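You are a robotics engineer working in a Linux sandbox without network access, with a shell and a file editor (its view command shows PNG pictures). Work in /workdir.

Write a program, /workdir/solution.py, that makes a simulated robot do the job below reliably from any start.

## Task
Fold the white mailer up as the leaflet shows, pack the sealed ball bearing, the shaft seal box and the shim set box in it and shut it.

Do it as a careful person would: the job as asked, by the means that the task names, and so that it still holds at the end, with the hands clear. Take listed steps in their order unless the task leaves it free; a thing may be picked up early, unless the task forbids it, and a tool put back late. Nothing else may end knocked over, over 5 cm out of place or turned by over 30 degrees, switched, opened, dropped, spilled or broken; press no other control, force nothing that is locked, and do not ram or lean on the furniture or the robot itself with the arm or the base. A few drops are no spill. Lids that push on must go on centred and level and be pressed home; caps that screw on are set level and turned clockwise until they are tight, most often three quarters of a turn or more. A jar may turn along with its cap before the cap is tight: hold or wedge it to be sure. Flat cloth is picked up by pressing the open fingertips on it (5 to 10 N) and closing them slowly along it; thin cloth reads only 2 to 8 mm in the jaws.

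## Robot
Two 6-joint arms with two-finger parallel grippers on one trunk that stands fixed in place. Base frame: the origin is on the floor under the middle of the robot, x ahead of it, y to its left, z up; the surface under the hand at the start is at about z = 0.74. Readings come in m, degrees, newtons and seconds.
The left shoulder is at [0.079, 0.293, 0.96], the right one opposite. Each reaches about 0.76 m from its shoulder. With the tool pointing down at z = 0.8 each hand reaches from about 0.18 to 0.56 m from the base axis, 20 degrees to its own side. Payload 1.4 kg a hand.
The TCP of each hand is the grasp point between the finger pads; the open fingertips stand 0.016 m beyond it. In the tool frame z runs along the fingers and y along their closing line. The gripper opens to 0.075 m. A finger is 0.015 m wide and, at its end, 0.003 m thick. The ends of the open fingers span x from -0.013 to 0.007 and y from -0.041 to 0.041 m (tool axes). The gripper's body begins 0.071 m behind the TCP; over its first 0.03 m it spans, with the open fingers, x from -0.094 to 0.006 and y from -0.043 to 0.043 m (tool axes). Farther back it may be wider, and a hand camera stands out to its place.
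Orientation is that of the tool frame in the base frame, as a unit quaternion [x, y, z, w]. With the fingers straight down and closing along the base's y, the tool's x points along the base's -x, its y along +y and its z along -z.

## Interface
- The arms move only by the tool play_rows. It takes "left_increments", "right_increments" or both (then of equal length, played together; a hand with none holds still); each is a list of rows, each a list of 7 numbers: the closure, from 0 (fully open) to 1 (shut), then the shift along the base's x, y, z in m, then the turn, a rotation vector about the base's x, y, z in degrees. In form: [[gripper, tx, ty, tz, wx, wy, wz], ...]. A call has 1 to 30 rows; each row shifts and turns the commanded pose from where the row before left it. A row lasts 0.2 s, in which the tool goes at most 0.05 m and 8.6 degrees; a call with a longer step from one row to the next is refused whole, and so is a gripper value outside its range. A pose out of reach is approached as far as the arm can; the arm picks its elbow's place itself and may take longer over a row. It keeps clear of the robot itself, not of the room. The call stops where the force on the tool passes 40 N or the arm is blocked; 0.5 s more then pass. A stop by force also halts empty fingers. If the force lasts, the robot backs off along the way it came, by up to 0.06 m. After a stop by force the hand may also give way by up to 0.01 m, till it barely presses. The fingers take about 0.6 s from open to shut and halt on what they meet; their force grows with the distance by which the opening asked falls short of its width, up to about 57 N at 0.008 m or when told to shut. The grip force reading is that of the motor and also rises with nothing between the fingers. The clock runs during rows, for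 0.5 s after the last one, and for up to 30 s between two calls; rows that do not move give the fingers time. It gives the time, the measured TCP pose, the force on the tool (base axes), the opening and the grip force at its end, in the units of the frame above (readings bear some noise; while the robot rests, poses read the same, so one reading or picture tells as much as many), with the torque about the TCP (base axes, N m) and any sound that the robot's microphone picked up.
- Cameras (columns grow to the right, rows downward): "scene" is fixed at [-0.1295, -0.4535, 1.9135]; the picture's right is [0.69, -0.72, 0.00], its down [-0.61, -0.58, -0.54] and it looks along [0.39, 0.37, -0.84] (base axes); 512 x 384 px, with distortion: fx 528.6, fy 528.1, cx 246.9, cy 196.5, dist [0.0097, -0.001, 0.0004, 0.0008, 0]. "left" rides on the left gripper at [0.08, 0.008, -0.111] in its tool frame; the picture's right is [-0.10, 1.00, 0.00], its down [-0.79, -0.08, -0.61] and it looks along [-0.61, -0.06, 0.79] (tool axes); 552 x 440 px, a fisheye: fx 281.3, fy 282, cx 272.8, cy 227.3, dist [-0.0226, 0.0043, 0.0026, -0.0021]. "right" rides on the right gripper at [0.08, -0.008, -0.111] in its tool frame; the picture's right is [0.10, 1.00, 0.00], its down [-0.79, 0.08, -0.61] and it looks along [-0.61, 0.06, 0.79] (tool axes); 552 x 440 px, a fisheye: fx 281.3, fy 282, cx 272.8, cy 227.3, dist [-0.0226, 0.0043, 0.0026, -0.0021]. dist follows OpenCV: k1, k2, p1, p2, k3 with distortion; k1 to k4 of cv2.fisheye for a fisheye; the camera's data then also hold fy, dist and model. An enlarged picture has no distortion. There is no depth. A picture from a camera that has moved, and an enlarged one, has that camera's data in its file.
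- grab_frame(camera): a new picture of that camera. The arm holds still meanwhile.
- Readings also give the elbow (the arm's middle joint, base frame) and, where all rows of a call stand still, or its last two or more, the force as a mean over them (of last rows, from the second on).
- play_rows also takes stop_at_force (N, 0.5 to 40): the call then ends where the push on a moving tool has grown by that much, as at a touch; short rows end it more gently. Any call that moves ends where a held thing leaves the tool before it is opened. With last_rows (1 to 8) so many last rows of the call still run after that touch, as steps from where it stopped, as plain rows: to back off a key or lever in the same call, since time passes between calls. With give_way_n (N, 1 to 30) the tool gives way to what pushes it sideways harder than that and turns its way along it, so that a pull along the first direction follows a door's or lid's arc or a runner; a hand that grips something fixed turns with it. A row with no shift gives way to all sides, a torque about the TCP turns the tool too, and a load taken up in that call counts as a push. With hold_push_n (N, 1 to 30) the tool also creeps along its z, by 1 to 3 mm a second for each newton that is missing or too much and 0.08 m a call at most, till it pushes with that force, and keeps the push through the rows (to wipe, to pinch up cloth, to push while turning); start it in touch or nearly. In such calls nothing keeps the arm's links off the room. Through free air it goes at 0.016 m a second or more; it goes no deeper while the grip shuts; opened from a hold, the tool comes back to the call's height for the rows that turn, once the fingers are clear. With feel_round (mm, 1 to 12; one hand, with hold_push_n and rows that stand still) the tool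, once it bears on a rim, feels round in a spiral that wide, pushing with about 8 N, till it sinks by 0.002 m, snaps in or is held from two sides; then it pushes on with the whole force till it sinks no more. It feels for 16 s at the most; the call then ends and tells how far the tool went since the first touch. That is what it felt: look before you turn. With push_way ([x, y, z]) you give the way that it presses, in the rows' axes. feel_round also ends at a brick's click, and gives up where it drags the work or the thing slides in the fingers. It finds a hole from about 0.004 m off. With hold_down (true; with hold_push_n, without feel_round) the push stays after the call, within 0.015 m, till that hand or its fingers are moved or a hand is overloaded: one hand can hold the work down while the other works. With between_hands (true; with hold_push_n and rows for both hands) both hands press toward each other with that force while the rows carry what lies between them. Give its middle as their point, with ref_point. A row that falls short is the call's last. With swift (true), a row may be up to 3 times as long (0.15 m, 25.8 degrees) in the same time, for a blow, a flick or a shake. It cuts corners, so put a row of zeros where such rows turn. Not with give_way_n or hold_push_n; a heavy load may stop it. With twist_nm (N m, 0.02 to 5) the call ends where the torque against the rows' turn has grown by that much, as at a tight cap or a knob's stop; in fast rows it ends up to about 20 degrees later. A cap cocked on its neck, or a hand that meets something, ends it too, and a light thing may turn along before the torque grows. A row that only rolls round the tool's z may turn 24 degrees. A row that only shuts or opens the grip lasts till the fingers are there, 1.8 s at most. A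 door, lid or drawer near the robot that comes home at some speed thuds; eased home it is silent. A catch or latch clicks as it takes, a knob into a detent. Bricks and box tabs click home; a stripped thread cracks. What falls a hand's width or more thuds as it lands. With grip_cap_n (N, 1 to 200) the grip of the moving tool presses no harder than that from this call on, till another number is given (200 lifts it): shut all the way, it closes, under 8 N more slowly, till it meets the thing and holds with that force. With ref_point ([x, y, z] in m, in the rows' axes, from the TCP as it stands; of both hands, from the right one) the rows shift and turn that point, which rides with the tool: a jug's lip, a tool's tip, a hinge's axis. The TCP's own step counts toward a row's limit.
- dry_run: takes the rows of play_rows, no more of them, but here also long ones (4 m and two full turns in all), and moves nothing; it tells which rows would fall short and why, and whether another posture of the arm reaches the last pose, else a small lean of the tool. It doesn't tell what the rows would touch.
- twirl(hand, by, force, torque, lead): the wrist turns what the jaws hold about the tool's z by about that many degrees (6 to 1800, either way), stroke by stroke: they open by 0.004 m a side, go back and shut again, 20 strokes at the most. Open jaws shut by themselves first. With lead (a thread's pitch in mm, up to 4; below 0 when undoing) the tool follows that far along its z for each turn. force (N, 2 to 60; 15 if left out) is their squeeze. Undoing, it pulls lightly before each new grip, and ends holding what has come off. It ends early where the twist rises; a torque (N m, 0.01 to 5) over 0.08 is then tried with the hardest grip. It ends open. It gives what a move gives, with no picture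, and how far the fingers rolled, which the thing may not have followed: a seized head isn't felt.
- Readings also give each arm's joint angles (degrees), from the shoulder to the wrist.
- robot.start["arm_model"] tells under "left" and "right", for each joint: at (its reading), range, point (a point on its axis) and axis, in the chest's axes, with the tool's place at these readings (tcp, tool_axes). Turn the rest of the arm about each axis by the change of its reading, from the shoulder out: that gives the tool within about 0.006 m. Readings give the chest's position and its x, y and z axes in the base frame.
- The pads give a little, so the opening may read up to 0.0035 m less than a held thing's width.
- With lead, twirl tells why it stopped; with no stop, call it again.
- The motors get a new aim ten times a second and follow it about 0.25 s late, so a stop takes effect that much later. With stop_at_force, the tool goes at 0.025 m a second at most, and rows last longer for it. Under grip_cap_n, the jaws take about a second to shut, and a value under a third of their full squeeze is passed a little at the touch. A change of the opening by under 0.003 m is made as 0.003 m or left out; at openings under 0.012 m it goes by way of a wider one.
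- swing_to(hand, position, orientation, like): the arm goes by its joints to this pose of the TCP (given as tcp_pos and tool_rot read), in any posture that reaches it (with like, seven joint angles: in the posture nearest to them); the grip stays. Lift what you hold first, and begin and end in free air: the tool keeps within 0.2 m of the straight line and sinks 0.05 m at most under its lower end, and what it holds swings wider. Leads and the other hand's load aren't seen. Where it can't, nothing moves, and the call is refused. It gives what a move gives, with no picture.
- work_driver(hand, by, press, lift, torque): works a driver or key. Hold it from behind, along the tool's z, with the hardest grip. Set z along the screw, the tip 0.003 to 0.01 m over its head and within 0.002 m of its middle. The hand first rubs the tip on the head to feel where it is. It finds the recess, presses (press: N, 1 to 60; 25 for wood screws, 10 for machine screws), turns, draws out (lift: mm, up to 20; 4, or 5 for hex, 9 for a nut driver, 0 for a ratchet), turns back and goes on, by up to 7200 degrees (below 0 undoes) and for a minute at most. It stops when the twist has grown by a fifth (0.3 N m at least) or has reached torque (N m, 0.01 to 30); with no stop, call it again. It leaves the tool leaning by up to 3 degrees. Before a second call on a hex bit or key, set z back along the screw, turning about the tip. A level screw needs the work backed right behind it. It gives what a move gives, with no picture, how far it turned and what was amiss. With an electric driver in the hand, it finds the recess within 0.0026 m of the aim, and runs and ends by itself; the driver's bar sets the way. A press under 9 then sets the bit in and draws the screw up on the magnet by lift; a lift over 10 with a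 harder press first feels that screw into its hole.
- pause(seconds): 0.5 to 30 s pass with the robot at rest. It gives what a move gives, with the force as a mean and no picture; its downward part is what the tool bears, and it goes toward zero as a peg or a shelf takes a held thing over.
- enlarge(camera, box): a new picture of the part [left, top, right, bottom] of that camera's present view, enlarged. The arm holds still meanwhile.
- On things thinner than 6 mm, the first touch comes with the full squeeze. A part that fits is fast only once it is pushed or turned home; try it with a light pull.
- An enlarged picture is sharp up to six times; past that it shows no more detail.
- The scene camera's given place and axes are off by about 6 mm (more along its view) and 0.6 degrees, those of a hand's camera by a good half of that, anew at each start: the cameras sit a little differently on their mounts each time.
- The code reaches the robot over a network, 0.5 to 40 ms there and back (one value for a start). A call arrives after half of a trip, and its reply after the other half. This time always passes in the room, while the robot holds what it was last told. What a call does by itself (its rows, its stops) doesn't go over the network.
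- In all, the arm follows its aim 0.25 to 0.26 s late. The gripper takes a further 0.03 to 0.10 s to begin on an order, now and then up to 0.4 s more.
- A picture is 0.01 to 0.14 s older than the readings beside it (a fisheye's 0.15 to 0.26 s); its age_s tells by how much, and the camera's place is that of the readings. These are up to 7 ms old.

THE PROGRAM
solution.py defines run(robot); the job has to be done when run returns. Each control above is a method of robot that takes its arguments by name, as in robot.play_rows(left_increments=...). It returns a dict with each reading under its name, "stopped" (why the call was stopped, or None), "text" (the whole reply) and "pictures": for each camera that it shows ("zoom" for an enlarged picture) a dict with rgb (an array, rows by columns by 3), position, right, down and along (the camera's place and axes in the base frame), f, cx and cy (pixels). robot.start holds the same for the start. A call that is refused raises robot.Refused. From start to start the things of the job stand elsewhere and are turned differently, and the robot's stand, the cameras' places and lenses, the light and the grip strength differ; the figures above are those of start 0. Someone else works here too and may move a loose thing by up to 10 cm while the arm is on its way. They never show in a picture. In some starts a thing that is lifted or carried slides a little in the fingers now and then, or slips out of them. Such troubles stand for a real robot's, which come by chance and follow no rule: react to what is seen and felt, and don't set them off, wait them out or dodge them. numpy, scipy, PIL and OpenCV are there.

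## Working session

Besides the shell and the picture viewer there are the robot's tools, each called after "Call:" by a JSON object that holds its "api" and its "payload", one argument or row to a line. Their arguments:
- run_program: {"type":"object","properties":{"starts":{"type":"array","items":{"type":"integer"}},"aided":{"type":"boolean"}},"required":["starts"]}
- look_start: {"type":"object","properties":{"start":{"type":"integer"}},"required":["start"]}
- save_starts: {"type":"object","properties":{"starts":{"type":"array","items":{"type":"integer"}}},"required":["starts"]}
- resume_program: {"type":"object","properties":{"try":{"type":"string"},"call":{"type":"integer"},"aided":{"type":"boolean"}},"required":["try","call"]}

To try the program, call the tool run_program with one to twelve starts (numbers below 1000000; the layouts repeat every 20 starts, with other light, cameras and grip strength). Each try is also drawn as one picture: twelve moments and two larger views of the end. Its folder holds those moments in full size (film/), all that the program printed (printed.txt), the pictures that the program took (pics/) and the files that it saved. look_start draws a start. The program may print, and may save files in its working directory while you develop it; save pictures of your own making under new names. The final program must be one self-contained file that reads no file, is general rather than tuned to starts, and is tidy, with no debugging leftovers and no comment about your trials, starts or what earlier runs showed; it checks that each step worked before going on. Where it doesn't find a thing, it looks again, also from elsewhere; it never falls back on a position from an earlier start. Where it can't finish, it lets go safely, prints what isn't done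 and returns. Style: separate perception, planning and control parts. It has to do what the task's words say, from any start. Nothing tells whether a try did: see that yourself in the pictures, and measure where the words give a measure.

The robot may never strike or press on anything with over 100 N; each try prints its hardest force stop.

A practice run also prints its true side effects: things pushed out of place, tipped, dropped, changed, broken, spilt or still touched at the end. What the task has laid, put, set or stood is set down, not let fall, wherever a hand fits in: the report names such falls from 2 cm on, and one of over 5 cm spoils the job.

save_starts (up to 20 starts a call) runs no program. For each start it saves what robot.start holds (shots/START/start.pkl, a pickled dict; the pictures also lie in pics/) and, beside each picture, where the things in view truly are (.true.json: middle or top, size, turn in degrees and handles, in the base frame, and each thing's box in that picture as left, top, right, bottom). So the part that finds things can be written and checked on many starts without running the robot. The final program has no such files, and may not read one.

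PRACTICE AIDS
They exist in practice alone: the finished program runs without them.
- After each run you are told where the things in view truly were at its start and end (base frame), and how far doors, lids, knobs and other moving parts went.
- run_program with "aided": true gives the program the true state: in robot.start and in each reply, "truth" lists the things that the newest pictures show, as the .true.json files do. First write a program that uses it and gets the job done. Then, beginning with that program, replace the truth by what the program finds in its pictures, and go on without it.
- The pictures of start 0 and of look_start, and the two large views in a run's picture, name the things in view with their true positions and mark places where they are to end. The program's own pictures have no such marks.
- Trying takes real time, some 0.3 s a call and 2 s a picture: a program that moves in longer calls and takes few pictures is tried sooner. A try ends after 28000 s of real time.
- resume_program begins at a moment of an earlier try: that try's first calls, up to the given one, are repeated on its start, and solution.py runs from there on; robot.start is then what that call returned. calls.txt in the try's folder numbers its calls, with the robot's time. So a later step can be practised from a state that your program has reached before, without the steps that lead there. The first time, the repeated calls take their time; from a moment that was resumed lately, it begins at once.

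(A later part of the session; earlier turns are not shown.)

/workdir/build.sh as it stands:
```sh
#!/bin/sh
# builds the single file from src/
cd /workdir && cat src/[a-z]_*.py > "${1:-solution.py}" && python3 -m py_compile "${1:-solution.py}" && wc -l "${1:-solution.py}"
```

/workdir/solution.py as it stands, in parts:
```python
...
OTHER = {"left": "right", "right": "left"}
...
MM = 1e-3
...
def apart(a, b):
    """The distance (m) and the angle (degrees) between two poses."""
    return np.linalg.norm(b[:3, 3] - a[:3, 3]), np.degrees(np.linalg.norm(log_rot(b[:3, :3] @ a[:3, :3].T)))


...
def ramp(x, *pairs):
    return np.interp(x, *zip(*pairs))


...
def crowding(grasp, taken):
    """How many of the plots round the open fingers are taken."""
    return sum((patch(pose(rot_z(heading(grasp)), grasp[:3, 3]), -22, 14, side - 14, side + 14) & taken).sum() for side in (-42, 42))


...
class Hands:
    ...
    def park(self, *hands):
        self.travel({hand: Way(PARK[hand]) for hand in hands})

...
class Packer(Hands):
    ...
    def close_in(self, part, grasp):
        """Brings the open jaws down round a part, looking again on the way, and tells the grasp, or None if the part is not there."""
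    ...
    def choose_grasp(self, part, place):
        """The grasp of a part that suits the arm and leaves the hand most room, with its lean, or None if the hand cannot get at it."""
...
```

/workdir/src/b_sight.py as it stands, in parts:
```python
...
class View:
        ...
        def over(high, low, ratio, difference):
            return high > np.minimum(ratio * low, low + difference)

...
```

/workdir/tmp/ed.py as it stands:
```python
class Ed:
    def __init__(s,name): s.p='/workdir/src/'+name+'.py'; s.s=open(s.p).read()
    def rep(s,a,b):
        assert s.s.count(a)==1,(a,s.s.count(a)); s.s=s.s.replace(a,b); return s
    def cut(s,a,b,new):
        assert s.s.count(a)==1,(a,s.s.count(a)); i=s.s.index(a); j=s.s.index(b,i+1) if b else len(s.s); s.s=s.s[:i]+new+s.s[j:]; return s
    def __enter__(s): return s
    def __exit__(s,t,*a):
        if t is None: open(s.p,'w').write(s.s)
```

View /workdir/tmp/a.png

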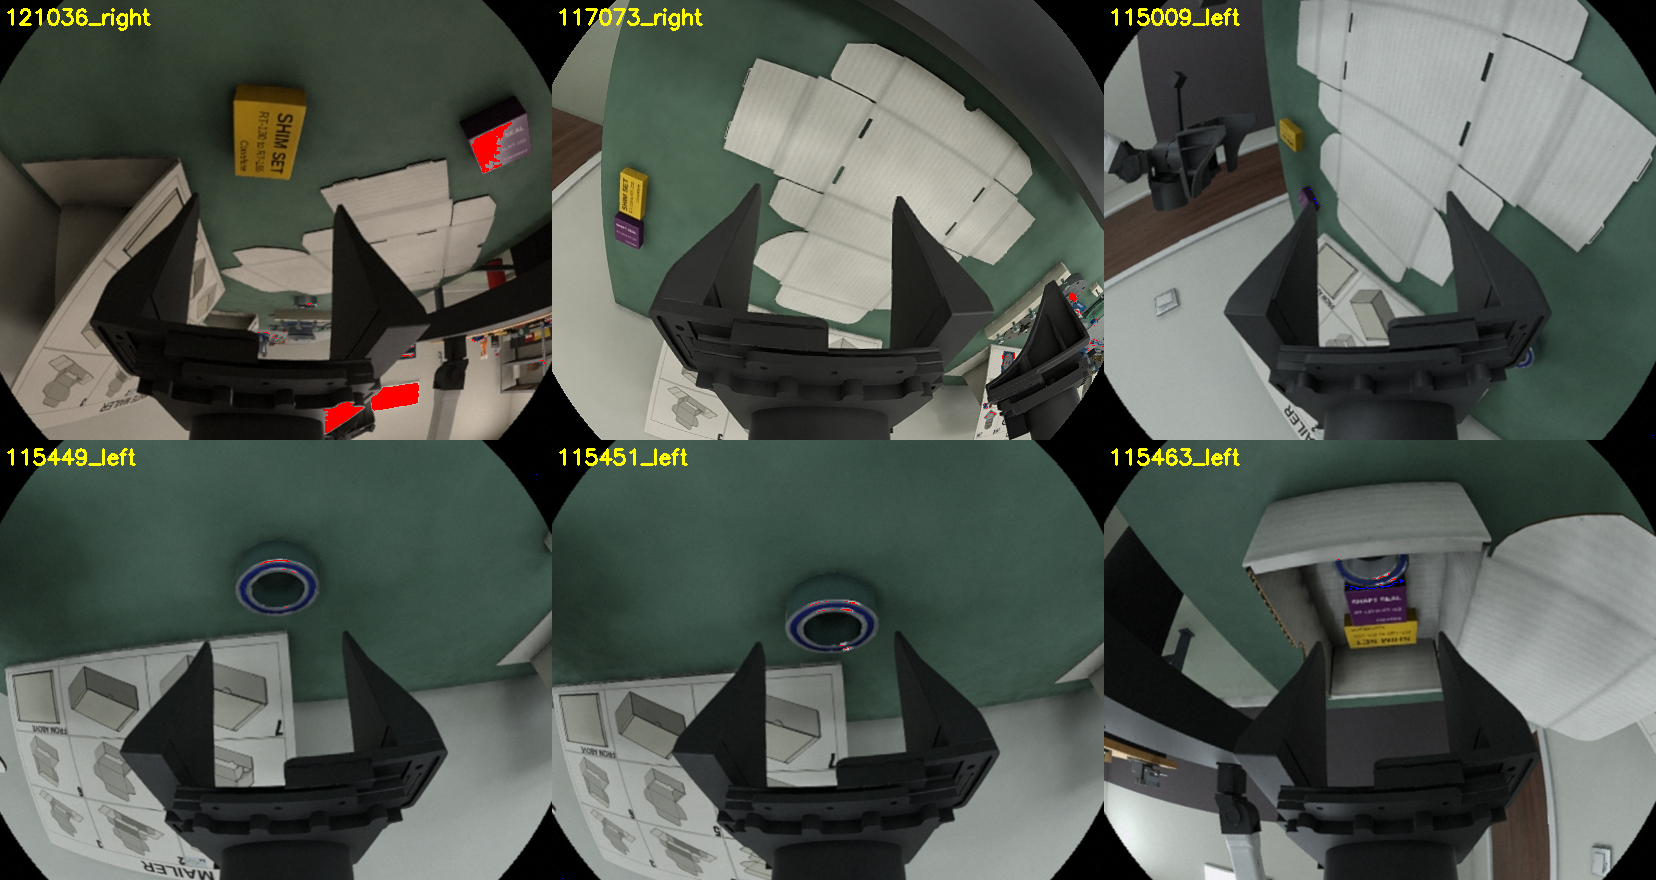

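```bash
cd /workdir && python3 - <<'E'
import sys; sys.path.insert(0,'tmp')
from ed import Ed
with Ed('b_sight') as e:
    e.rep('''over(blue, green, 1.1, 0.05) & over(blue, red, 1.12, 0.06) & (blue - red > red - green)}''','''(blue > 1.1 * green) & (blue > 1.12 * red)}''')
E
cat src/c_plan.py; sed -n 140,250p src/d_arms.py
```

```text
# ======================================================================================
# Planning
# ======================================================================================

OPEN = 75.0
DOWN = np.diag([-1.0, 1.0, -1.0])
MIRROR = np.diag([1.0, -1.0, 1.0, 1.0])
RIM = 65.7
U, V, Z = np.eye(3)

# One leg of a path: the pose, jaw opening (mm) and load (N, N m) to end with (None: as they are),
# the longest step (mm), the least number of rows, and whether to go by the joints.
Way = namedtuple("Way", "pose gap load step rows free", defaults=(None, None, None, 25, 1, False))
NO_LOAD = np.zeros(6)


def tool(yaw=0, out=0, lean=0):
    """The right hand pointing down, turned by yaw, with its wrist out to its side and leaning toward the robot."""
    return rot_y(-lean) @ rot_x(out) @ rot_z(yaw) @ DOWN


def spot(panel, angles, u, v, z=CARD / 2):
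    """Where a point of the flat blank is at these fold angles (mm)."""
    return apply(panel_pose(panel, angles), np.array([u, v, z]) * MM) / MM


def crease_moment(length, angle):
    """What it takes to bend a crease of that length (mm) by an angle from its rest, in N m."""
    return 1.2 * length * MM * np.clip(angle / 7, -1, 1)


def ramp(x, *pairs):
    return np.interp(x, *zip(*pairs))


def rolled(outer, turn):
    """The angles of the right side's creases when they have that turn in all."""
    top = ramp(turn - outer, (0, 0), (100, 80), (160, 90))
    return {"right outer wall": outer, "right wall top": top, "right inner wall": turn - outer - top}


def behind(rot, gap, inward):
    """The lower corner of the face of the open finger that pushes along inward."""
    return 7, -np.sign(rot[:, 1] @ inward) * gap / 2, 16


def foremost(rot, way):
    """The part of the shut fingertips that leads along a way."""
    x, y, _ = np.clip(12 * (way @ rot), -1, 1)
    return 1 + 6 * x, CARD * y, 16


class Station:
    """Paths on the mailer. They are written for the right hand and mirrored for the left."""

    def __init__(self, frame, hand):
        self.frame = frame
        self.flip = MIRROR if hand == "left" else np.eye(4)

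    def pose(self, rot, place, point=TIP, carrier=np.eye(4)):
        """The pose that has a point of the tool at a place, perhaps on a panel that carries it."""
        local = pose(rot, (np.array(place, float) - rot @ np.array(point, float)) * MM)
        return self.frame @ self.flip @ carrier @ local @ self.flip

    def way(self, rot, place, point=TIP, carrier=np.eye(4), push=None, at=None, twist=(0, 0, 0), **options):
        """A leg to that pose. The tool pushes (N) at its point, or at another place, and twists (N m)."""
        goal = self.pose(rot, place, point, carrier)
        if push is not None:
            frame = self.frame @ self.flip
            force = frame[:3, :3] @ np.array(push, float)
            where = apply(carrier, np.array(place) * MM) if at is None else np.array(at) * MM
            torque = frame[:3, :3] @ np.array(twist, float) * np.linalg.det(self.flip)
            options["load"] = np.r_[force, np.cross(apply(frame, where) - goal[:3, 3], force) + torque]
        return Way(goal, **options)

    # ---- Holding the card down

    def hold(self, u, v, rot, force, brace=0 * Z, z=CARD):
        """The way above a place, and the ways to press on it, braced against what the other hand will do."""
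        place, point = np.array([u, v, z]), foremost(rot, -Z)
        return (self.way(rot, place + 12 * Z, point, gap=0),
                [self.way(rot, place, point, step=5), self.way(rot, place, point, push=-force * Z, rows=3),
                 self.way(rot, place, point, push=brace - force * Z, rows=2)])

    # ---- Prying a flat panel up by the friction of a fingertip on its edge, then swinging it from behind.
    #      The tool is turned a little, so that the fingertip's lowest corner meets the edge first.

    def pry(self, rot, gap, edge, inward, crease, top, squeeze):
        """The way beside the edge, the ways to bear on it, the ways up along edge(angle), and the ways off."""
        point, flat = behind(rot, gap, inward), edge(0) * [1, 1, 0]
        bear = [self.way(rot, flat - 5 * inward - 5 * Z, point, step=4),
                self.way(rot, flat + 12 * inward - 4 * Z, point, rows=4),
                self.way(rot, flat + 14 * inward - Z, point, rows=4),
                self.way(rot, flat - 3 * Z, point, rows=4, push=squeeze * inward),
                self.way(rot, flat + Z, point, rows=4, push=squeeze * inward)]
        rise = []
        for angle in spaced(0, top, top / 10):
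            across = unit(edge(angle + 1) - edge(angle))
            lift = crease_moment(crease, angle) * np.radians(1) / (np.linalg.norm(edge(angle + 1) - edge(angle)) * MM)
            rise.append(self.way(rot, edge(angle), point, push=lift * across + squeeze * (across[2] * inward - across @ inward * Z)))
        off = [self.way(rot, edge(0.55 * top), point, push=2 * inward, rows=3),
               self.way(rot, edge(0.55 * top) - 14 * inward, point, load=NO_LOAD, rows=2)]
        return self.way(rot, flat - 5 * inward + 8 * Z, point, gap=gap), bear, rise, off

    def swing(self, rot, gap, hinge, inward, width, angle, effort=0, **options):
        """A finger behind a panel: the edge lies on the finger's face, from upright on its tip lies on the panel."""
        along, across = sind(angle) * Z - cosd(angle) * inward, cosd(angle) * Z + sind(angle) * inward
        place = np.array([*hinge, CARD / 2]) + width * along - CARD / 2 * across
        place += ramp(angle, (75, 10), (95, 0)) * unit(0.17 * inward - Z) - ramp(angle, (75, 0), (95, 13)) * along
        push = effort / (width * MM) * across + ramp(angle, (40, 2), (75, 0)) * inward
        return self.way(rot, place, behind(rot, gap, inward), gap=gap, **({"push": push} if effort else {}), **options)

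    def wing_lift(self):
        rot, hinge, width = tool(-7, 10, 20), (192, -86.8), 53.9

        def edge(angle):
            return spot("right lid wing", {"right lid wing": angle}, hinge[0], hinge[1] - width, 0)

        def way(angle, effort=0, more=0, **options):
            return self.swing(rot, 56, hinge, V, width + more, angle, effort * crease_moment(110, angle), **options)

        under = [way(13, more=9, step=6), way(17, step=6)]
        away = [way(75, load=NO_LOAD, rows=2), way(45, step=15), way(35, more=25)]
        return self.pry(rot, 56, edge, V, 110, 42, 6), under, [way(a, 1) for a in spaced(17, 105, 7.5)], away

    def front_start(self, v=-60, press=24):
        """One fingertip stands on the floor behind the crease, the other nips the edge, and the hand rolls over the first."""
        def way(lean, span, z, press=0, effort=0, **options):
            rot, turn = tool(90, 8, lean), effort * crease_moment(190, 3 - lean)
            return self.way(rot, [-54, v, z], behind(rot, span, -U), twist=turn * V,
                            push=turn / 0.063 * (cosd(lean) * Z - sind(lean) * U) - press * Z, **options)

        stand = [way(4, OPEN, CARD, step=4), way(3, OPEN, CARD, press, rows=6)]
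        nip = [way(3, 70, CARD, press, gap=0, rows=5), Way(rows=3)]
        roll = [way(lean, 69, CARD, press, 1) for lean in spaced(3, -43, 3.5)]
        off = [way(-22, 69, CARD, 15, rows=6), way(-22, OPEN, CARD, 6, gap=OPEN, rows=3), way(-22, OPEN, 20, load=NO_LOAD)]
        return way(4, OPEN, 12, gap=OPEN), stand, nip, roll, off

    def front_lift(self, start):
        hinge, width = (-61.5, -70), 62.7

        def way(angle, effort=0, more=0, **options):
            rot, gap = tool(90, ramp(angle, (15, 8), (100, 35)), 10), ramp(angle, (50, 56), (110, 36))
            return self.swing(rot, gap, hinge, U, width + more, angle, effort * crease_moment(190, angle), **options)

        first = max(15, start - 9)
        under = [way(first - 3, more=9, step=6), way(first, step=6)]
        away = [way(a, (a - 75) / 80) for a in spaced(152, 80, 9)] + [way(70, load=NO_LOAD, rows=2), way(70, more=30)]
        return under, [way(a, 1) for a in spaced(first, 152, 6.6)], away

    # ---- The back wall, carried by the lid's wing with the lid folding back

    def on_wing(self, back, lid, wing, depth=17, effort=0, **options):
        wall, top = effort * crease_moment(190, back), effort * crease_moment(175, lid)
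        carrier = panel_pose("right lid wing", {"back wall": back, "lid": lid, "right lid wing": wing})
        return self.way(rot_z(4) @ tool(0, 90), [170, -86.8 - depth, CARD / 2], carrier=carrier,
                        push=(cosd(back) * Z - sind(back) * U) * (wall - top) / 0.063, twist=-top * V,
                        at=[61.5 + 63 * cosd(back), -60, 63 * sind(back)], **options)

    def back_fold(self, angles):
        wall, lid, wing = (angles[name] for name in ("back wall", "lid", "right lid wing"))

        def way(angle):
            fade, bend = ramp(angle, (wall, 1), (wall + 45, 0)), ramp([angle, wall], (40, 0), (75, -32), (152, -108))
            return self.on_wing(angle, bend[0] + fade * (lid - bend[1]), 35 + fade * (wing - 35), effort=1, step=15)

        reach = [self.on_wing(wall, lid, wing + 8, 85, gap=24), self.on_wing(wall, lid, wing + 3, 58), self.on_wing(wall, lid, wing, step=8)]
        back = [self.on_wing(152 - 66 * t, -108 + 52 * t, 35, effort=1 - t, step=15) for t in spaced(0, 1, 0.1)]
        away = [Way(load=NO_LOAD, rows=2), Way(gap=34, rows=3), self.on_wing(86, -56, 35, 85, step=15)]
        return reach, [way(angle) for angle in spaced(wall, 152, 5)], back + away

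    # ---- An ear pinched and twisted, far enough to spring back to a right angle

    def on_ear(self, wall, wall_angle, angle, back=0, turn=0, tilt=0, effort=0, **options):
        sign, ear = -1 if wall == "front" else 1, f"right {wall} ear"
        rot = np.array([[0, 0, -sign], [-sign, 0, 0], [0, 1, 0]]) @ rot_y(0 if wall == "front" else -35)
        return self.way(rot_x(turn) @ rot_y(-tilt) @ rot, [sign * (61.5 + 42), -94.8 - 34, CARD / 2 - tilt / 8],
                        (1 + turn / 4, 0, 16 + back), panel_pose(ear, {wall + " wall": wall_angle, ear: angle}),
                        push=0 * Z, twist=-sign * effort * crease_moment(57, angle) * Z, **options)

    def ear_twist(self, wall, wall_angle, start):
        """A front ear is met turned, to spare the wrist's range; a back ear tilted, to pass the lid's wing."""
        first, tilt, gap = (max(start, 18), 0, 56) if wall == "front" else (start, 20, 26)

        def way(angle, back=0, **options):
            return self.on_ear(wall, wall_angle + tilt * ramp(angle, (start, 0.4), (50, 0)), angle, back, **options)

        reach = [self.on_ear(wall, wall_angle, start, back, start - first, tilt, gap=gap, step=10) for back in (38, 0)]
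        return (reach, way(first, gap=0, rows=6), [way(a, effort=1) for a in spaced(first, 152, 6.4)],
                [way(a, effort=(a - 86) / 66) for a in spaced(152, 86, 6.4)] + [Way(gap=24, rows=2), way(86, 45, step=15)])

    def steady(self, wall_angle, ear_angle):
        """A back ear pinched and drawn down: it stands the back wall nearly upright against the weight of the lid.

        Leaning out, the wall lifts its other ear under the side wall's top; leaning in, it gets under that top itself."""
        reach = [self.on_ear("back", wall_angle, ear_angle, back, gap=26, step=10) for back in (38, 0)]
        draw = [self.on_ear("back", angle, ear_angle) for angle in spaced(wall_angle, 84, 3)]
        return reach, [Way(gap=0, rows=4), *draw, Way(rows=2)], [Way(gap=24, rows=3), self.on_ear("back", 87, ear_angle, 45, step=15)]

    # ---- A side wall rolled in: one finger turns the inner wall over, the other comes to back the outer wall

    def side_lift(self):
        def edge(turn):
            return spot("right inner wall", rolled(0.35 * turn, turn), 0, -228.9, 0)

        return self.pry(tool(-6, 10, 8), 56, edge, V, 180, 75, 5)

    def on_side(self, turn):
        """The inner fingertip on the inner wall, when the side's three creases have that turn in all.

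        On the way down it slides toward the free edge: its drag creases the wall's top, which then presses the tabs home."""
        angles = rolled(ramp(turn, (25, 6), (47, 14), (75, 33), (125, 82), (145, 90)), turn)
        depth = ramp(turn, (65, 40), (110, 43), (135, 44), (180, 44), (245, 55), (270, 52))
        tip = spot("right inner wall", angles, -8, -168 - depth, 0)
        if turn < 65:
            tip = spot("right inner wall", angles, -8, -228.9, 0) + 21 * (cosd(65) * V - sind(65) * Z)
        out = ramp(turn, (150, 45), (180, 40), (215, 15), (248, -5), (270, 0))
        span = (tip[1] + 99.6) / cosd(out) + 55 * sind(max(0, -out))
        gap = ramp(turn, (70, 0), (135, 74), (168, 74), (180, min(74, span)))
        across = np.array([0, sind(turn), cosd(turn)])
        push = ramp(turn, (25, 1), (115, 1.3), (135, 3)) * across if turn < 180 else -3 * Z
        return self.way(tool(0, out, 8), tip, (1, gap / 2, 16), gap=gap, push=push)

    def side_roll(self, sprung):
        """The ways under the side, those that raise it, that turn its inner wall down, and that close it.

        A side that has sprung back is raised by the outer finger, as its inner wall is bent over already."""
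        def low(v, z, gap=0, **options):
            return self.way(tool(0, 45, 8), [-8, v, z], (1, -gap / 2, 16), gap=gap, **options)

        if sprung:
            over, under = 195, [low(-172, 66, 74), low(-138, 32, 74, step=8)]
            rise = [*(low(v, 31, 74, push=4 * V) for v in spaced(-138, -100, 5)), self.on_side(over)._replace(rows=6)]
        else:
            over, under = 167, [low(-250, 24), low(-236, 9, step=8), low(-219, 9, step=8)]
            rise = [*map(self.on_side, spaced(20, over, 7))]
        return under, rise, [*map(self.on_side, spaced(over, 240, 7))], [*map(self.on_side, spaced(240, 270, 4))]

    def astride_side(self, z, **options):
        return self.way(tool(0, 0, 8), [-8, -95, z], **options)

    def side_stroke(self, height, squeeze):
        """The jaws slide down the double wall. It closes as they get farther from its top, and they drag its tabs into their slots."""
        return [self.astride_side(z, push=-min(1.5 * squeeze, 16) * Z, rows=rows) for z, rows in ((height - 2, 4), (height - 26, 10))]

    def side_press(self):
        """The way above the double wall, and the ways to press its top home."""
        def way(z, **options):
            return self.way(tool(90), [0, -90, z], **options)

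        return way(78, gap=0), [way(67, step=4), way(66, push=-21 * Z, rows=5), Way(rows=2)]

    def on_front(self, z=42, **options):
        """The jaws astride the front wall of the finished tray."""
        return self.way(tool(90, 20), [-61.5, -35, z], **options)

    # ---- The lid's wings and its tuck, each pinched and twisted

    def wing_twist(self, angles, start, first, last):
        """The tool meets the wing at the first angle that its wrist allows, and turns it on to the last."""
        first, rest = max(start, first), max(0.58 * last, first)
< truncated lines 264-298 >
...# ---- The lid shut by the open jaws: the far finger draws it over, the near one bends the tuck in

    def on_lid(self, slope, reach, lean, gap=OPEN, off=0 * Z, push=0 * Z, **options):
        """The far fingertip on the lid, that far (mm) from the tuck's crease, and near the hand that holds the box."""
        rot, place = tool(90, 30, lean), spot("lid", {"back wall": 90, "lid": slope - 90}, 244 - reach, 40, 0)
        return self.way(rot, place + off, behind(rot, gap, -U), gap=gap, push=push, **options)

    def astride(self, slope, angle, reach, off=0, **options):
        """The near fingertip on the tuck as well."""
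        angles = {"back wall": 90, "lid": slope - 90, "tuck": angle}
        span = spot("lid", angles, 244 - reach, 0, 0) - spot("tuck", angles, 244 + ramp(angle, (90, 38), (130, 34)), 0, -off)
        return self.on_lid(slope, reach, np.degrees(np.arctan2(span[2], span[0])), np.linalg.norm(span), **options)

    def lid_tuck(self, start, rest):
        """The way behind the lid, the ways that bend the tuck, and those that put it in behind the front wall."""
        over, low = max(start, 115), max(start, 136)

        def draw(slope, beyond=0):
            return self.on_lid(slope, ramp(slope, (85, 0), (100, 14)), ramp(slope, (75, 0), (115, -18), (145, 10)),
                               off=beyond * U - ramp(slope, (85, 17), (100, 0)) * Z, push=ramp(slope, (start, 0), (over + 1, -1.2)) * U)

        def bend(angle):
            return self.astride(over, angle, ramp(angle, (rest, 14), (128, 40)),
                                push=ramp(angle, (rest, -1), (90, 1), (128, 1.5)) * U - ramp(angle, (rest, 0), (128, 6)) * Z)

        def lower(slope):
            return self.astride(slope, 128, 40, push=ramp(slope, (115, 1.5), (128, -0.5), (136, 0)) * U - ramp(slope, (130, 6), (140, 4)) * Z)

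        return (draw(start, 14),
                [*map(draw, spaced(start, over, 4)), self.astride(over, rest, 14, 9, push=-U, rows=4),
                 *map(bend, [*spaced(rest, 128, 6), 128, 128]), *map(lower, spaced(over, low, 3.5))],
                [*map(lower, spaced(low, 163, 3.4)),
                 *(self.on_lid(slope, 40, lean, gap, push=-4.5 * Z) for slope, gap, lean in ((164, 38, 26), (165, 44, 15), (167, 52, 7), (169, OPEN, 2))),
                 *(self.on_lid(slope, 40, -2, push=-5 * Z) for slope in spaced(169, 180, 2.8))])

    def lid_press(self, force):
        return self.on_lid(180, 40, -2, push=-force * Z, rows=4)

    # ---- The parts

    def set_down(self, part, grasp, lean):
        """The ways past the lid and over the box's wall, those down to its floor and along it, and the way up from there."""
        rot = tool(0, 0, lean) if part.across else tool(90, lean)
        taken = self.flip @ inverse(self.frame) @ grasp @ self.flip
        lowered, slid = part.places

        def way(v, z, u=2, rot=rot, **options):
            return self.way(rot, [u, v, z + GRIP_HEIGHT], **options)

        u, v, _ = apply(taken, np.array(TIP) * MM) / MM
        return ([way(min(v, -245), CARRY, u, taken[:3, :3]), way(-235, CARRY, -10, taken[:3, :3]), way(-205, CARRY, -10),
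                 way(-155, RIM + 16), way(lowered, RIM + 16), Way(rows=2)],
                [way(lowered, 14, step=14), way(lowered, 7, step=3), way(slid, 7, step=3), way(slid, CARD + 1, step=2)],
                way(slid, RIM + 20, step=14))


GRIP_HEIGHT = 6
CARRY = 28


def raised(p, height):
    return pose(place=height * MM * Z) @ p


def grasps(part, place):
    """The poses in which the jaws can take a part, each with its lean."""
    for turn in np.arange(0, 360, part.symmetry):
        for lean in (10, 18, 26):
            rot = rot_z(heading(place) + turn) @ tool(0, 0, lean)
            yield pose(rot, place[:3, 3] + GRIP_HEIGHT * MM * Z - rot @ np.array(TIP) * MM), lean


def aside(lean, place):
    """The ways that carry a part to a place on the table and set it down there, and the way up from it."""
    rot = tool(0, 0, lean)
    down = pose(rot, place + GRIP_HEIGHT * MM * Z - rot @ np.array(TIP) * MM)
    return [Way(raised(down, CARRY)), Way(rows=2)], [Way(raised(down, 8), step=8), Way(raised(down, 1), step=2)], Way(raised(down, 55))


def patch(frame, *bounds):
    """The plots of the ground that lie in a rectangle of a frame: u from and to, v from and to."""
    uv = (GROUND - frame[:2, 3] / MM) @ frame[:2, :2]
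    return ((uv > bounds[::2]) & (uv < bounds[1::2])).all(-1)


def under_blank(frame, margin=0):
    plots = (OUTLINE.label((GROUND - frame[:2, 3] / MM) @ frame[:2, :2]) < 255).astype(np.uint8)
    return cv2.dilate(plots, np.ones((1 + 2 * round(margin / PLOT),) * 2)) > 0


def under_part(part, place, margin):
    length, width = np.array(part.size[:2]) / 2 + margin
    return patch(place, -length, length, -width, width)


def first_place(table):
    """Where the blank lies while its back wall is folded: in front of the robot, and short of what stands behind it."""
    ahead = GROUND[:, 0, 0]
    blocked = (table[:, abs(GROUND[0, :, 1]) < 110].mean(1) < 0.6) & (ahead > 560)
    return pose(place=[np.clip(ahead[blocked].min(initial=1000) - 312, 285, 325) * MM, 0, TABLE])


# Where it lies while the tray is folded, and where the tray stands while its lid is.
SECOND_PLACE = pose(place=[0.374, 0, TABLE])
LAST_PLACE = pose(rot_z(-2.5), [0.355, -0.004, TABLE])


def between(start, goal):
    """The frames through which the mailer slides."""
    distance, angle = apart(start, goal)
    return [blend(start, goal, t) for t in (0, *spaced(0, 1, 1 / max(3, distance / 0.012, angle / 3)))]


def swept(start, place):
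    """The plots that the blank passes on its way to a place."""
    return np.any([under_blank(blend(start, place, t)) for t in np.linspace(0, 1, 16)], 0)


def wing_work(place):
    """The plots that the right hand needs at the lid's wing."""
    return patch(place, 160, 270, -215, 0)


def tray_work(place):
    """The plots that the blank and the hands need while the tray is folded, and that lie under its lid."""
    return under_blank(place) | patch(place, -30, 60, -275, 275) | patch(place, -125, 300, -178, 178)


def free_place(part, lean, near, shoulder, needed, table, others):
    """Where a part is best set aside, lying lengthwise: within reach, clear of the work, of the table's edges and of others."""
    def share(plots, length, width):
        return cv2.blur(plots.astype(np.float32), (round(width / PLOT) | 1, round(length / PLOT) | 1))

    length, width = np.array(part.size[:2]) + 24
    far = np.maximum(0, np.linalg.norm(GROUND - shoulder[:2] / MM, axis=-1) - 505) + np.maximum(0, 287 + 2 * lean - GROUND[..., 0])
    cost = (3000 * share(needed | ~table, length, width) + 6000 * share(others, length, 105) + 300 * share(~table, 150, 150)
            + 5 * far + 0.15 * np.linalg.norm(GROUND - near[:2] / MM, axis=-1))
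    return np.r_[GROUND.reshape(-1, 2)[cost.argmin()] * MM, TABLE]


def crowding(grasp, taken):
    """How many of the plots round the open fingers are taken."""
    return sum((patch(pose(rot_z(heading(grasp)), grasp[:3, 3]), -22, 14, side - 14, side + 14) & taken).sum() for side in (-42, 42))


def clearance(place, gap, points):
    """How far (mm) the hand and its camera's line of sight stay from some points while it comes straight down to a pose."""
    finger = (0, 2, 10, 7), (-14, 8, -16, 20), (-15, 13, -50, 24), (-60, 13, -52, 28)
    balls = np.array([*((x, side * (gap / 2 + y), z, radius) for x, y, z, radius in finger for side in (-1, 1)),
                      (-20, 0, -85, 46), (-65, 0, -85, 46), (-44, 0, -140, 34), (-44, 0, -200, 42), (80, 0, -111, 22), (58, 0, -50, 22)])
    offsets = np.minimum((points[:, None] - apply(place, balls[:, :3] * MM)) / MM, [np.inf, np.inf, 0])
    return (np.linalg.norm(offsets, axis=-1) - balls[:, 3]).min(initial=100)


# How a fingertip can press on the middle of a part: u, v, turn and force.
PART_HOLDS = [(0, 0, tool(yaw, out, lean), 5) for yaw in (-20, 20, 60, 95) for out in (0, 25, 45) for lean in (-25, -8, 12, 35)]


def sliding(hand, frames, u, v, rot, force):
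    """The ways of a fingertip that presses on the blank and takes it through these frames."""
    ways = [Station(frame, hand).hold(u, v, rot, force)[1][1]._replace(rows=1) for frame in frames]
    for before, way in zip(ways, ways[1:]):
        way.load[:3] += 0.55 * force * unit(way.pose[:3, 3] - before.pose[:3, 3] + 1e-6 * Z)
    return ways[1:] + [ways[-1]._replace(rows=3)]


# Where the right hand stands over the mailer to look at it.
VANTAGE = tool(20, 0, 0), (-25, -135, 170)
LID_VANTAGE = tool(75, 15, 15), (70, -170, 200)
SHUT_VANTAGE = tool(85, 32, 5), (-15, -150, 190)

# Where the right hand stands (turn, place in mm) to see the blank and learn its arm's errors.
SURVEY = [(tool(0, 0, 6), (310, -125, 980)), (tool(10, 10, 25), (480, -130, 880)), (tool(0, 50, 0), (420, -150, 860)),
          (tool(-45, 5, 0), (370, -130, 850)), (tool(25, 10, 8), (370, -220, 830)), (tool(90, 35, 10), (370, -110, 850)),
          (tool(90, 5, -5), (290, -160, 830)), (tool(30, 0, -10), (340, -130, 880))]

# Where it stands to search the table.
SEARCH = [(tool(0, 5, 15), (430, -250, 930)), (tool(10, 10, 30), (520, -190, 940)), (tool(0, 5, 0), (310, -270, 930)),
          (tool(80, 5, -25), (260, -280, 890)), (tool(0, 0, 10), (400, -120, 960)), (tool(-20, 20, 20), (480, -330, 900))]
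        count = max(len(part) for part in rows.values())
        trails = {hand: self.arm[hand].trail[-len(part):] for hand, part in rows.items()}
        for hand, part in rows.items():
            self.arm[hand].trail = []
            part += [[part[-1][0], 0, 0, 0, 0, 0, 0]] * (count - len(part))
        for first in range(0, count, 30):
            chunk = {hand + "_increments": [[float(x) for x in row] for row in part[first:first + 30]]
                     for hand, part in rows.items()}
            self.reply = self.robot.play_rows(**chunk, **options)
            self.clicks += str(self.reply.get("heard")).count("click")
            short = re.search(r"out of reach.*?row (\d+)(?:.*?short by ([\d.]+) m)?", self.reply["text"])
            if self.reply["stopped"]:
                row = re.search(r"row (\d+)", self.reply["text"])
                done = min(first + (int(row[1]) if row else 30), count - 1)
                for arm in self.arm.values():
                    arm.restart(self.reply)
                    arm.lost = True
                go_on = not carrying and "left the tool" in self.reply["stopped"]
            elif short:
                done = first + int(short[1])
                for hand, trail in trails.items():
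                    self.arm[hand].rewind(*trail[min(done, len(trail)) - 1])
                go_on = float(short[2] or 1) < 0.01
            else:
                continue
            if not go_on or done == count:
                return go_on
            return self.play({hand: self.arm[hand].retrace(trail[min(done, len(trail) - 1):]) for hand, trail in trails.items()},
                             carrying=carrying, **options)
        return True

    def follow(self, hand, ways, chunk=3, hold=0):
        """Plays a path against creases in short calls, and holds its end for some seconds.

        While the hand lags, the planned load is scaled up and the aim runs ahead; far behind, the path waits."""
        effort, lead, ahead = 1.0, 0.0, Z
        places = [apply(p, np.array(TIP) * MM) for p in [self.aim(hand)] + [way.pose for way in ways]]
        legs = []
        for way, step in zip(ways, np.diff(places, axis=0)):
            ahead = unit(step) if np.linalg.norm(step) > 0.5 * MM else ahead
            legs.append((way, ahead))
        parts = [legs[i:i + chunk] for i in range(0, len(legs), chunk)]
        for part in parts + [[(ways[-1]._replace(rows=7), ahead)]] * round(hold / 2):
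            for _ in range(4):
                aims = [way._replace(pose=pose(place=lead * MM * ahead) @ way.pose, load=way.load * effort) for way, ahead in part]
                if not self.move({hand: aims}):
                    return False
                way, ahead = part[-1]
                lag = apply(way.pose - self.where(hand), np.array(TIP) * MM) @ ahead / MM
                swing = 0.3 * self.arm[hand].give(way.load) @ ahead / MM
                gain = 0.6 * lag / (swing ** 2 + 3 ** 2)
                effort = np.clip(effort + gain * 0.3 * swing, 0.5, 2.2)
                lead = np.clip(lead + gain * 3 ** 2, -10, 12)
                part = [(way._replace(rows=2), ahead)]
                if lag < 9:
                    break
            else:
                return False
        return True

    def track(self, hand, ways, axes):
        """Plays a path whose loads are guesses, and tells whether the fingertips stayed near it.

        Along some axes the loads are corrected by what the fingertips miss."""
        arm, more = self.arm[hand], np.zeros(6)
        for first in range(0, len(ways), 2):
            self.move({hand: [way._replace(load=way.load + more) for way in ways[first:first + 2]]})
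            miss = apply(self.aim(hand) - self.where(hand), np.array(TIP) * MM)
            if np.linalg.norm(miss) > 27 * MM:
                return False
            give = np.column_stack([arm.give(load) for load in np.eye(6)[axes]])
            more[axes] = np.clip(more[axes] + 0.6 * np.linalg.solve(give[axes], miss[axes]), -7, 7)
        return True

    def resume(self, hand):
        """Makes the command of a free hand known again after a call was cut short."""
        arm = self.arm[hand]
        if not arm.lost:
            return
        standing = self.reply
        try:
            self.reply = self.robot.swing_to(hand=hand, position=standing[hand + "_tcp_pos"],
                                             orientation=standing[hand + "_tool_rot"], like=standing[hand + "_joint angles"])
        except self.robot.Refused:
            return
        arm.restart(standing)
        arm.lost = False

    def settle(self, *hands, within=1.5):
        """Trims the joints of free hands till they stand where they are meant to."""
        for _ in range(3):
            rows = {}
            for hand in hands:
                arm = self.arm[hand]
                if np.linalg.norm(apply(self.where(hand) - self.aim(hand), np.array(TIP) * MM)) < within * MM:
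                    continue
                miss = arm.q - read_joints(self.reply, hand)
                off = abs(miss) >= np.radians(0.17)
                pulling = np.sign(miss) * arm.side > 0.99
                arm.trim = arm.trim + np.where(off, miss * np.where(pulling, 0.9, 0.3), 0)
                arm.side = np.where(off, np.sign(miss), arm.side)
                rows[hand] = arm.step_to(arm.q, arm.load) + arm.step_to(arm.q, arm.load)
            if not rows:
                return
            self.play(rows)

    def wait(self, seconds):
        self.reply = self.robot.pause(seconds=seconds)
```

```bash
cd /workdir && python3 - <<'E'
import sys; sys.path.insert(0,'tmp')
from ed import Ed
with Ed('f_job') as e:
    e.rep('''    def choose_grasp(self, part, place):
        """The grasp of a part that suits the arm and leaves the hand most room, with its lean, or None if the hand cannot get at it."""
''','''    def choose_grasp(self, part, place, tried):
        """The grasp of a part that suits the arm and leaves the hand most room, with its lean, or None if the hand cannot get at it.

        One that has been tried twice gives way to another, from which the camera sees the part differently."""
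''')
    e.rep('''                choices.append((strain + lean / 100 + ramp(room, (0, 1.5), (40, 0)) + crowding(grasp, ~self.eyes.table) / 60, grasp, lean))
''','''                misses = sum(np.less(apart(grasp, other), (15 * MM, 6)).all() for other in tried)
                cramped = ramp(room, (0, 1.5), (40, 0)) + crowding(grasp, ~self.eyes.table) / 60
                choices.append((strain + lean / 100 + cramped + misses // 2, grasp, lean))
''')
    e.rep('''        hand = part.hand
        for least in''','''        hand, tried = part.hand, []
        for least in''')
    e.rep('choice = self.choose_grasp(part, place)','choice = self.choose_grasp(part, place, tried)')
    e.rep('''            self.park(OTHER[hand])
            grasp, lean = self.close_in(''','''            tried.append(choice[0])
            self.park(OTHER[hand])
            grasp, lean = self.close_in(''')
E
grep -n "choose_grasp" lab.py exp*.py tmp/fuzz.py; ./build.sh && cp solution.py solution_078.py && diff solution_077.py solution.py; python3 tmp/fuzz.py 0 4 0.1 solution.py 2>&1 | cut -c1-140 | tail -12; python3 tmp/fuzz.py 5 10 0.35 solution.py 2>&1 | cut -c1-140| tail -14
```

```text
2034 solution.py
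315c315,318
<         """Where the picture has the colour of a part."""
---
>         """Where the picture has the colour of a part. Glare adds white: it spoils the channels' ratios, but not their differences."""
>         def over(high, low, ratio, difference):
>             return high > np.minimum(ratio * low, low + difference)
> 
317,318c320,321
<         return {"yellow": (green > 1.5 * blue) & (red > 1.05 * green) & (red < 1.7 * green),
<                 "purple": (red > 1.12 * green) & (blue > 1.12 * green) & (blue < 1.4 * red),
---
>         return {"yellow": over(green, blue, 1.5, 0.12) & over(red, green, 1.05, 0.03) & (red < 1.7 * green),
>                 "purple": over(red, green, 1.12, 0.05) & over(blue, green, 1.12, 0.05) & (blue < 1.4 * red),
1641c1644
<     def close_in(self, part, grasp):
---
>     def close_in(self, part, grasp, least):
1646c1649
<             if not self.eyes.sight(part, [self.eyes.view(self.eyes.shoot(hand))]):
---
>             if not self.eyes.sight(part, [self.eyes.view(self.eyes.shoot(hand))], least):
1654,1655c1657,1660
<     def choose_grasp(self, part, place):
<         """The grasp of a part that suits the arm and leaves the hand most room, with its lean, or None if the hand cannot get at it."""
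---
>     def choose_grasp(self, part, place, tried):
>         """The grasp of a part that suits the arm and leaves the hand most room, with its lean, or None if the hand cannot get at it.
> 
>         One that has been tried twice gives way to another, from which the camera sees the part differently."""
1660c1665,1667
<                 choices.append((strain + lean / 100 + ramp(room, (0, 1.5), (40, 0)) + crowding(grasp, ~self.eyes.table) / 60, grasp, lean))
---
>                 misses = sum(np.less(apart(grasp, other), (15 * MM, 6)).all() for other in tried)
>                 cramped = ramp(room, (0, 1.5), (40, 0)) + crowding(grasp, ~self.eyes.table) / 60
>                 choices.append((strain + lean / 100 + cramped + misses // 2, grasp, lean))
1685,1687c1692,1694
<         """Takes a part up, and tells the grasp and its lean."""
<         hand = part.hand
<         for _ in range(8):
---
>         """Takes a part up, and tells the grasp and its lean. With each attempt, less of its outline has to show."""
>         hand, tried = part.hand, []
>         for least in np.linspace(WHOLE, PARTLY, 8):
1691c1698
<             choice = self.choose_grasp(part, place)
---
>             choice = self.choose_grasp(part, place, tried)
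1694a1702
>             tried.append(choice[0])
1696c1704
<             grasp, lean = self.close_in(part, choice[0]), choice[1]
---
>             grasp, lean = self.close_in(part, choice[0], least), choice[1]
The mailer is packed and shut.
0 405 calls 987 s 7
Stopped, as the shaft seal box could not be picked up. Not done: lay it out, fold the back wall, move it on, fold the front wall, fold the r
1 67 calls 195 s 3
The mailer is packed and shut.
2 405 calls 992 s 9
The mailer is packed and shut.
3 437 calls 1064 s 9
Stopped, as the lid would not stay shut. Not done: shut the lid.
4 572 calls 1366 s 10
Stopped, as the mailer was lost from sight. Not done: fold the right ears, fold the left ears, fold the left wall, fold the right wall, pack
5 218 calls 502 s 3
Stopped, as the right lid wing would not stay folded. Not done: fold the back wall, move it on, fold the front wall, fold the right ears, fo
6 121 calls 255 s 2
Stopped, as the mailer was lost from sight. Not done: fold the left wall, fold the right wall, pack the shim set box, pack the shaft seal bo
7 563 calls 1318 s 15
Stopped, as the mailer was lost from sight. Not done: fold the back wall, move it on, fold the front wall, fold the right ears, fold the lef
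8 144 calls 371 s 10
Stopped, as the shim set box could not be picked up. Not done: lay it out, fold the back wall, move it on, fold the front wall, fold the rig
9 56 calls 145 s 2
Stopped, as the back wall would not stay folded. Not done: fold the back wall, move it on, fold the front wall, fold the right ears, fold th
10 122 calls 276 s 2
```

Call:
{"api": "run_program", "payload": {
  "starts": [119,123,124,125,126,127,128,129,130,131,132,133]
}}

```text
start 119: the program ran to its end; ended at 1000 s after 515 calls; force stops 0; side effects: none; picture: runs/078_start119/film.png
truly, at the start (base frame, m): white mailer middle [0.33, 0.023, 0.741], turned -111.0 degrees; sealed ball bearing middle [0.592, 0.308, 0.75], turned -53.0 degrees; white mailer inside top [0.334, 0.022, 0.743], turned -111.0 degrees; shaft seal box middle [0.586, -0.224, 0.749], turned 17.0 degrees; shim set box middle [0.377, -0.201, 0.748], turned -76.0 degrees; white mailer right wall top middle [0.271, -0.131, 0.741], turned to 0.0 degrees (shut 90.0, open 0.0); white mailer right outer wall middle [0.284, -0.098, 0.741], turned to 0.0 degrees (shut 90.0, open 0.0); white mailer right inner wall middle [0.259, -0.163, 0.741], turned to 0.0 degrees (shut 90.0, open 0.0); white mailer right back ear middle [0.372, -0.124, 0.741], turned to 0.0 degrees (shut 90.0, open 0.0); white mailer left outer wall middle [0.376, 0.145, 0.741], turned to 0.0 degrees (shut 90.0, open 0.0); white mailer front wall middle [0.243, 0.056, 0.741], turned to 0.0 degrees (shut 90.0, open 0.0); white mailer left front ear middle [0.288, 0.17, 0.741], turned to -0.0 degrees (shut 90.0, open 0.0); white mailer left wall top middle [0.388, 0.178, 0.741], turned to 0.0 degrees (shut 90.0, open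 0.0); white mailer right front ear middle [0.201, -0.058, 0.741], turned to -0.0 degrees (shut 90.0, open 0.0); white mailer back wall middle [0.417, -0.01, 0.741], turned to -0.0 degrees (shut 90.0, open 0.0); white mailer left back ear middle [0.459, 0.105, 0.741], turned to 0.0 degrees (shut 90.0, open 0.0)
truly, at the end (base frame, m): head bolt middle [0.345, 0.52, 0.769], turned 90.0 degrees; head bolt middle [0.395, 0.52, 0.769], turned 90.0 degrees; white mailer right wall top middle [0.354, -0.097, 0.805], turned to 89.0 degrees (shut 90.0, open 0.0); white mailer left wall top middle [0.368, 0.093, 0.804], turned to 94.4 degrees (shut 90.0, open 0.0); white mailer right outer wall middle [0.354, -0.1, 0.773], turned to 89.6 degrees (shut 90.0, open 0.0); white mailer left outer wall middle [0.368, 0.096, 0.773], turned to 89.6 degrees (shut 90.0, open 0.0); white mailer right inner wall middle [0.355, -0.093, 0.774], turned to 90.4 degrees (shut 90.0, open 0.0); white mailer left lid wing middle [0.368, 0.085, 0.779], turned to 89.0 degrees (shut 90.0, open 0.0); white mailer left inner wall middle [0.368, 0.089, 0.773], turned to 84.9 degrees (shut 90.0, open 0.0); twin-port head middle [0.37, 0.65, 0.762], turned -90.0 degrees; white mailer lid middle [0.361, -0.002, 0.802], turned to 91.0 degrees (shut 90.0, open 0.0); white mailer front wall middle [0.299, 0.002, 0.773], turned to 89.2 degrees (shut 90.0, open 0.0); white mailer back wall middle [0.422, -0.006, 0.773], turned to 91.2 degrees (shut 90.0, open 0.0); valve plate middle [0.525, 0.65, 0.749], turned -90.0 degrees
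truly, parts that move: white mailer right wall top turns from 90 (shut) to 0 (open) degrees: 0 at the start, -0.2 to 98.7 on the way, 89 at the end; white mailer right outer wall turns from 90 (shut) to 0 (open) degrees: 0 at the start, -5 to 90.4 on the way, 89.6 at the end; white mailer right inner wall turns from 90 (shut) to 0 (open) degrees: 0 at the start, -0.7 to 100.5 on the way, 90.4 at the end; white mailer right back ear turns from 90 (shut) to 0 (open) degrees: 0 at the start, -29.8 to 150.8 on the way, 89.6 at the end; white mailer left outer wall turns from 90 (shut) to 0 (open) degrees: 0 at the start, -0.9 to 90.4 on the way, 89.6 at the end; white mailer front wall turns from 90 (shut) to 0 (open) degrees: 0 at the start, 0 to 147.2 on the way, 89.2 at the end; white mailer left front ear turns from 90 (shut) to 0 (open) degrees: -0 at the start, -27.9 to 152.4 on the way, 89.5 at the end; white mailer left wall top turns from 90 (shut) to 0 (open) degrees: 0 at the start, -0.2 to 94.7 on the way, 94.4 at the end
The mailer is packed and shut.

start 123: the program ran to its end; ended at 981 s after 508 calls; force stops 1, the hardest at 40 N; side effects: none; picture: runs/078_start123/film.png
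truly, at the start (base frame, m): white mailer middle [0.293, 0.03, 0.741], turned -105.0 degrees; sealed ball bearing middle [0.558, 0.316, 0.75], turned 120.0 degrees; white mailer inside top [0.297, 0.029, 0.743], turned -105.0 degrees; shaft seal box middle [0.56, -0.239, 0.749], turned 138.0 degrees; shim set box middle [0.406, -0.27, 0.748], turned 31.0 degrees; white mailer left outer wall middle [0.326, 0.156, 0.741], turned to 0.0 degrees (shut 90.0, open 0.0); white mailer left wall top middle [0.335, 0.189, 0.741], turned to 0.0 degrees (shut 90.0, open 0.0); white mailer left front ear middle [0.236, 0.172, 0.741], turned to -0.0 degrees (shut 90.0, open 0.0); white mailer left back ear middle [0.413, 0.125, 0.741], turned to 0.0 degrees (shut 90.0, open 0.0); white mailer left inner wall middle [0.344, 0.222, 0.741], turned to 0.0 degrees (shut 90.0, open 0.0); white mailer front wall middle [0.204, 0.054, 0.741], turned to 0.0 degrees (shut 90.0, open 0.0); white mailer back wall middle [0.383, 0.006, 0.741], turned to -0.0 degrees (shut 90.0, open 0.0); white mailer right inner wall middle [0.242, -0.163, 0.741], turned to 0.0 degrees (shut 90.0, open 0.0); white mailer right wall top middle [0.251, -0.129, 0.741], turned to 0.0 degrees (shut 90.0, open 0.0); white mailer right outer wall middle [0.26, -0.096, 0.741], turned to 0.0 degrees (shut 90.0, open 0.0); white mailer right back ear middle [0.351, -0.112, 0.741], turned to 0.0 degrees (shut 90.0, open 0.0)
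truly, at the end (base frame, m): head bolt middle [0.345, 0.47, 0.769], turned 90.0 degrees; head bolt middle [0.295, 0.47, 0.769], turned 90.0 degrees; head bolt middle [0.395, 0.47, 0.769], turned 90.0 degrees; head bolt middle [0.445, 0.47, 0.769], turned 90.0 degrees; head bolt middle [0.495, 0.47, 0.769], turned 90.0 degrees; white mailer right wall top middle [0.358, -0.092, 0.805], turned to 89.8 degrees (shut 90.0, open 0.0); white mailer left wall top middle [0.373, 0.097, 0.805], turned to 89.9 degrees (shut 90.0, open 0.0); white mailer right outer wall middle [0.358, -0.096, 0.773], turned to 89.6 degrees (shut 90.0, open 0.0); white mailer right inner wall middle [0.358, -0.089, 0.774], turned to 89.6 degrees (shut 90.0, open 0.0); white mailer left outer wall middle [0.373, 0.101, 0.773], turned to 89.6 degrees (shut 90.0, open 0.0); twin-port head middle [0.32, 0.6, 0.762], turned -90.0 degrees; white mailer left lid wing middle [0.373, 0.09, 0.779], turned to 89.1 degrees (shut 90.0, open 0.0); white mailer left inner wall middle [0.373, 0.094, 0.774], turned to 89.4 degrees (shut 90.0, open 0.0); valve plate middle [0.475, 0.6, 0.749], turned -90.0 degrees; white mailer lid middle [0.366, 0.002, 0.802], turned to 91.0 degrees (shut 90.0, open 0.0); white mailer front wall middle [0.304, 0.007, 0.773], turned to 89.2 degrees (shut 90.0, open 0.0)
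truly, parts that move: white mailer left outer wall turns from 90 (shut) to 0 (open) degrees: 0 at the start, -6.9 to 90.4 on the way, 89.6 at the end; white mailer left wall top turns from 90 (shut) to 0 (open) degrees: 0 at the start, -0.2 to 95.1 on the way, 89.9 at the end; white mailer left front ear turns from 90 (shut) to 0 (open) degrees: -0 at the start, -27.9 to 152.9 on the way, 89.5 at the end; white mailer left back ear turns from 90 (shut) to 0 (open) degrees: 0 at the start, -16.7 to 149 on the way, 89.6 at the end; white mailer left inner wall turns from 90 (shut) to 0 (open) degrees: 0 at the start, 0 to 111.2 on the way, 89.4 at the end; white mailer front wall turns from 90 (shut) to 0 (open) degrees: 0 at the start, 0 to 147 on the way, 89.2 at the end; white mailer back wall turns from 90 (shut) to 0 (open) degrees: -0 at the start, -0 to 142.3 on the way, 91.2 at the end; white mailer right inner wall turns from 90 (shut) to 0 (open) degrees: 0 at the start, -1.6 to 100.3 on the way, 89.6 at the end
The mailer is packed and shut.

start 124: the program ran to its end; ended at 989 s after 507 calls; force stops 0; side effects: none; picture: runs/078_start124/film.png
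truly, at the start (base frame, m): white mailer middle [0.335, 0.08, 0.741], turned -113.0 degrees; sealed ball bearing middle [0.525, 0.217, 0.75], turned 180.0 degrees; white mailer inside top [0.339, 0.078, 0.743], turned -113.0 degrees; shaft seal box middle [0.533, -0.231, 0.749], turned 131.0 degrees; shim set box middle [0.387, -0.243, 0.748], turned 66.0 degrees; white mailer front wall middle [0.25, 0.116, 0.741], turned to 0.0 degrees (shut 90.0, open 0.0); white mailer right inner wall middle [0.257, -0.104, 0.741], turned to 0.0 degrees (shut 90.0, open 0.0); white mailer right wall top middle [0.271, -0.072, 0.741], turned to 0.0 degrees (shut 90.0, open 0.0); white mailer left front ear middle [0.298, 0.228, 0.741], turned to -0.0 degrees (shut 90.0, open 0.0); white mailer left outer wall middle [0.386, 0.199, 0.741], turned to 0.0 degrees (shut 90.0, open 0.0); white mailer right back ear middle [0.372, -0.069, 0.741], turned to 0.0 degrees (shut 90.0, open 0.0); white mailer right outer wall middle [0.284, -0.04, 0.741], turned to 0.0 degrees (shut 90.0, open 0.0); white mailer back wall middle [0.421, 0.043, 0.741], turned to -0.0 degrees (shut 90.0, open 0.0); white mailer left wall top middle [0.399, 0.232, 0.741], turned to 0.0 degrees (shut 90.0, open 0.0); white mailer right front ear middle [0.203, 0.003, 0.741], turned to -0.0 degrees (shut 90.0, open 0.0); white mailer left back ear middle [0.467, 0.157, 0.741], turned to 0.0 degrees (shut 90.0, open 0.0)
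truly, at the end (base frame, m): head bolt middle [0.295, 0.47, 0.769], turned 90.0 degrees; head bolt middle [0.345, 0.47, 0.769], turned 90.0 degrees; head bolt middle [0.395, 0.47, 0.769], turned 90.0 degrees; head bolt middle [0.445, 0.47, 0.769], turned 90.0 degrees; head bolt middle [0.495, 0.47, 0.769], turned 90.0 degrees; white mailer right wall top middle [0.352, -0.095, 0.805], turned to 90.3 degrees (shut 90.0, open 0.0); white mailer left wall top middle [0.369, 0.095, 0.805], turned to 88.9 degrees (shut 90.0, open 0.0); white mailer right outer wall middle [0.352, -0.098, 0.773], turned to 89.6 degrees (shut 90.0, open 0.0); white mailer left outer wall middle [0.369, 0.098, 0.773], turned to 89.6 degrees (shut 90.0, open 0.0); white mailer right inner wall middle [0.353, -0.091, 0.773], turned to 89.0 degrees (shut 90.0, open 0.0); white mailer left inner wall middle [0.369, 0.091, 0.774], turned to 90.4 degrees (shut 90.0, open 0.0); white mailer left lid wing middle [0.369, 0.087, 0.779], turned to 89.1 degrees (shut 90.0, open 0.0); twin-port head middle [0.32, 0.6, 0.762], turned -90.0 degrees; valve plate middle [0.475, 0.6, 0.749], turned -90.0 degrees; white mailer lid middle [0.361, 0.0, 0.802], turned to 91.0 degrees (shut 90.0, open 0.0); white mailer front wall middle [0.299, 0.005, 0.773], turned to 89.2 degrees (shut 90.0, open 0.0)
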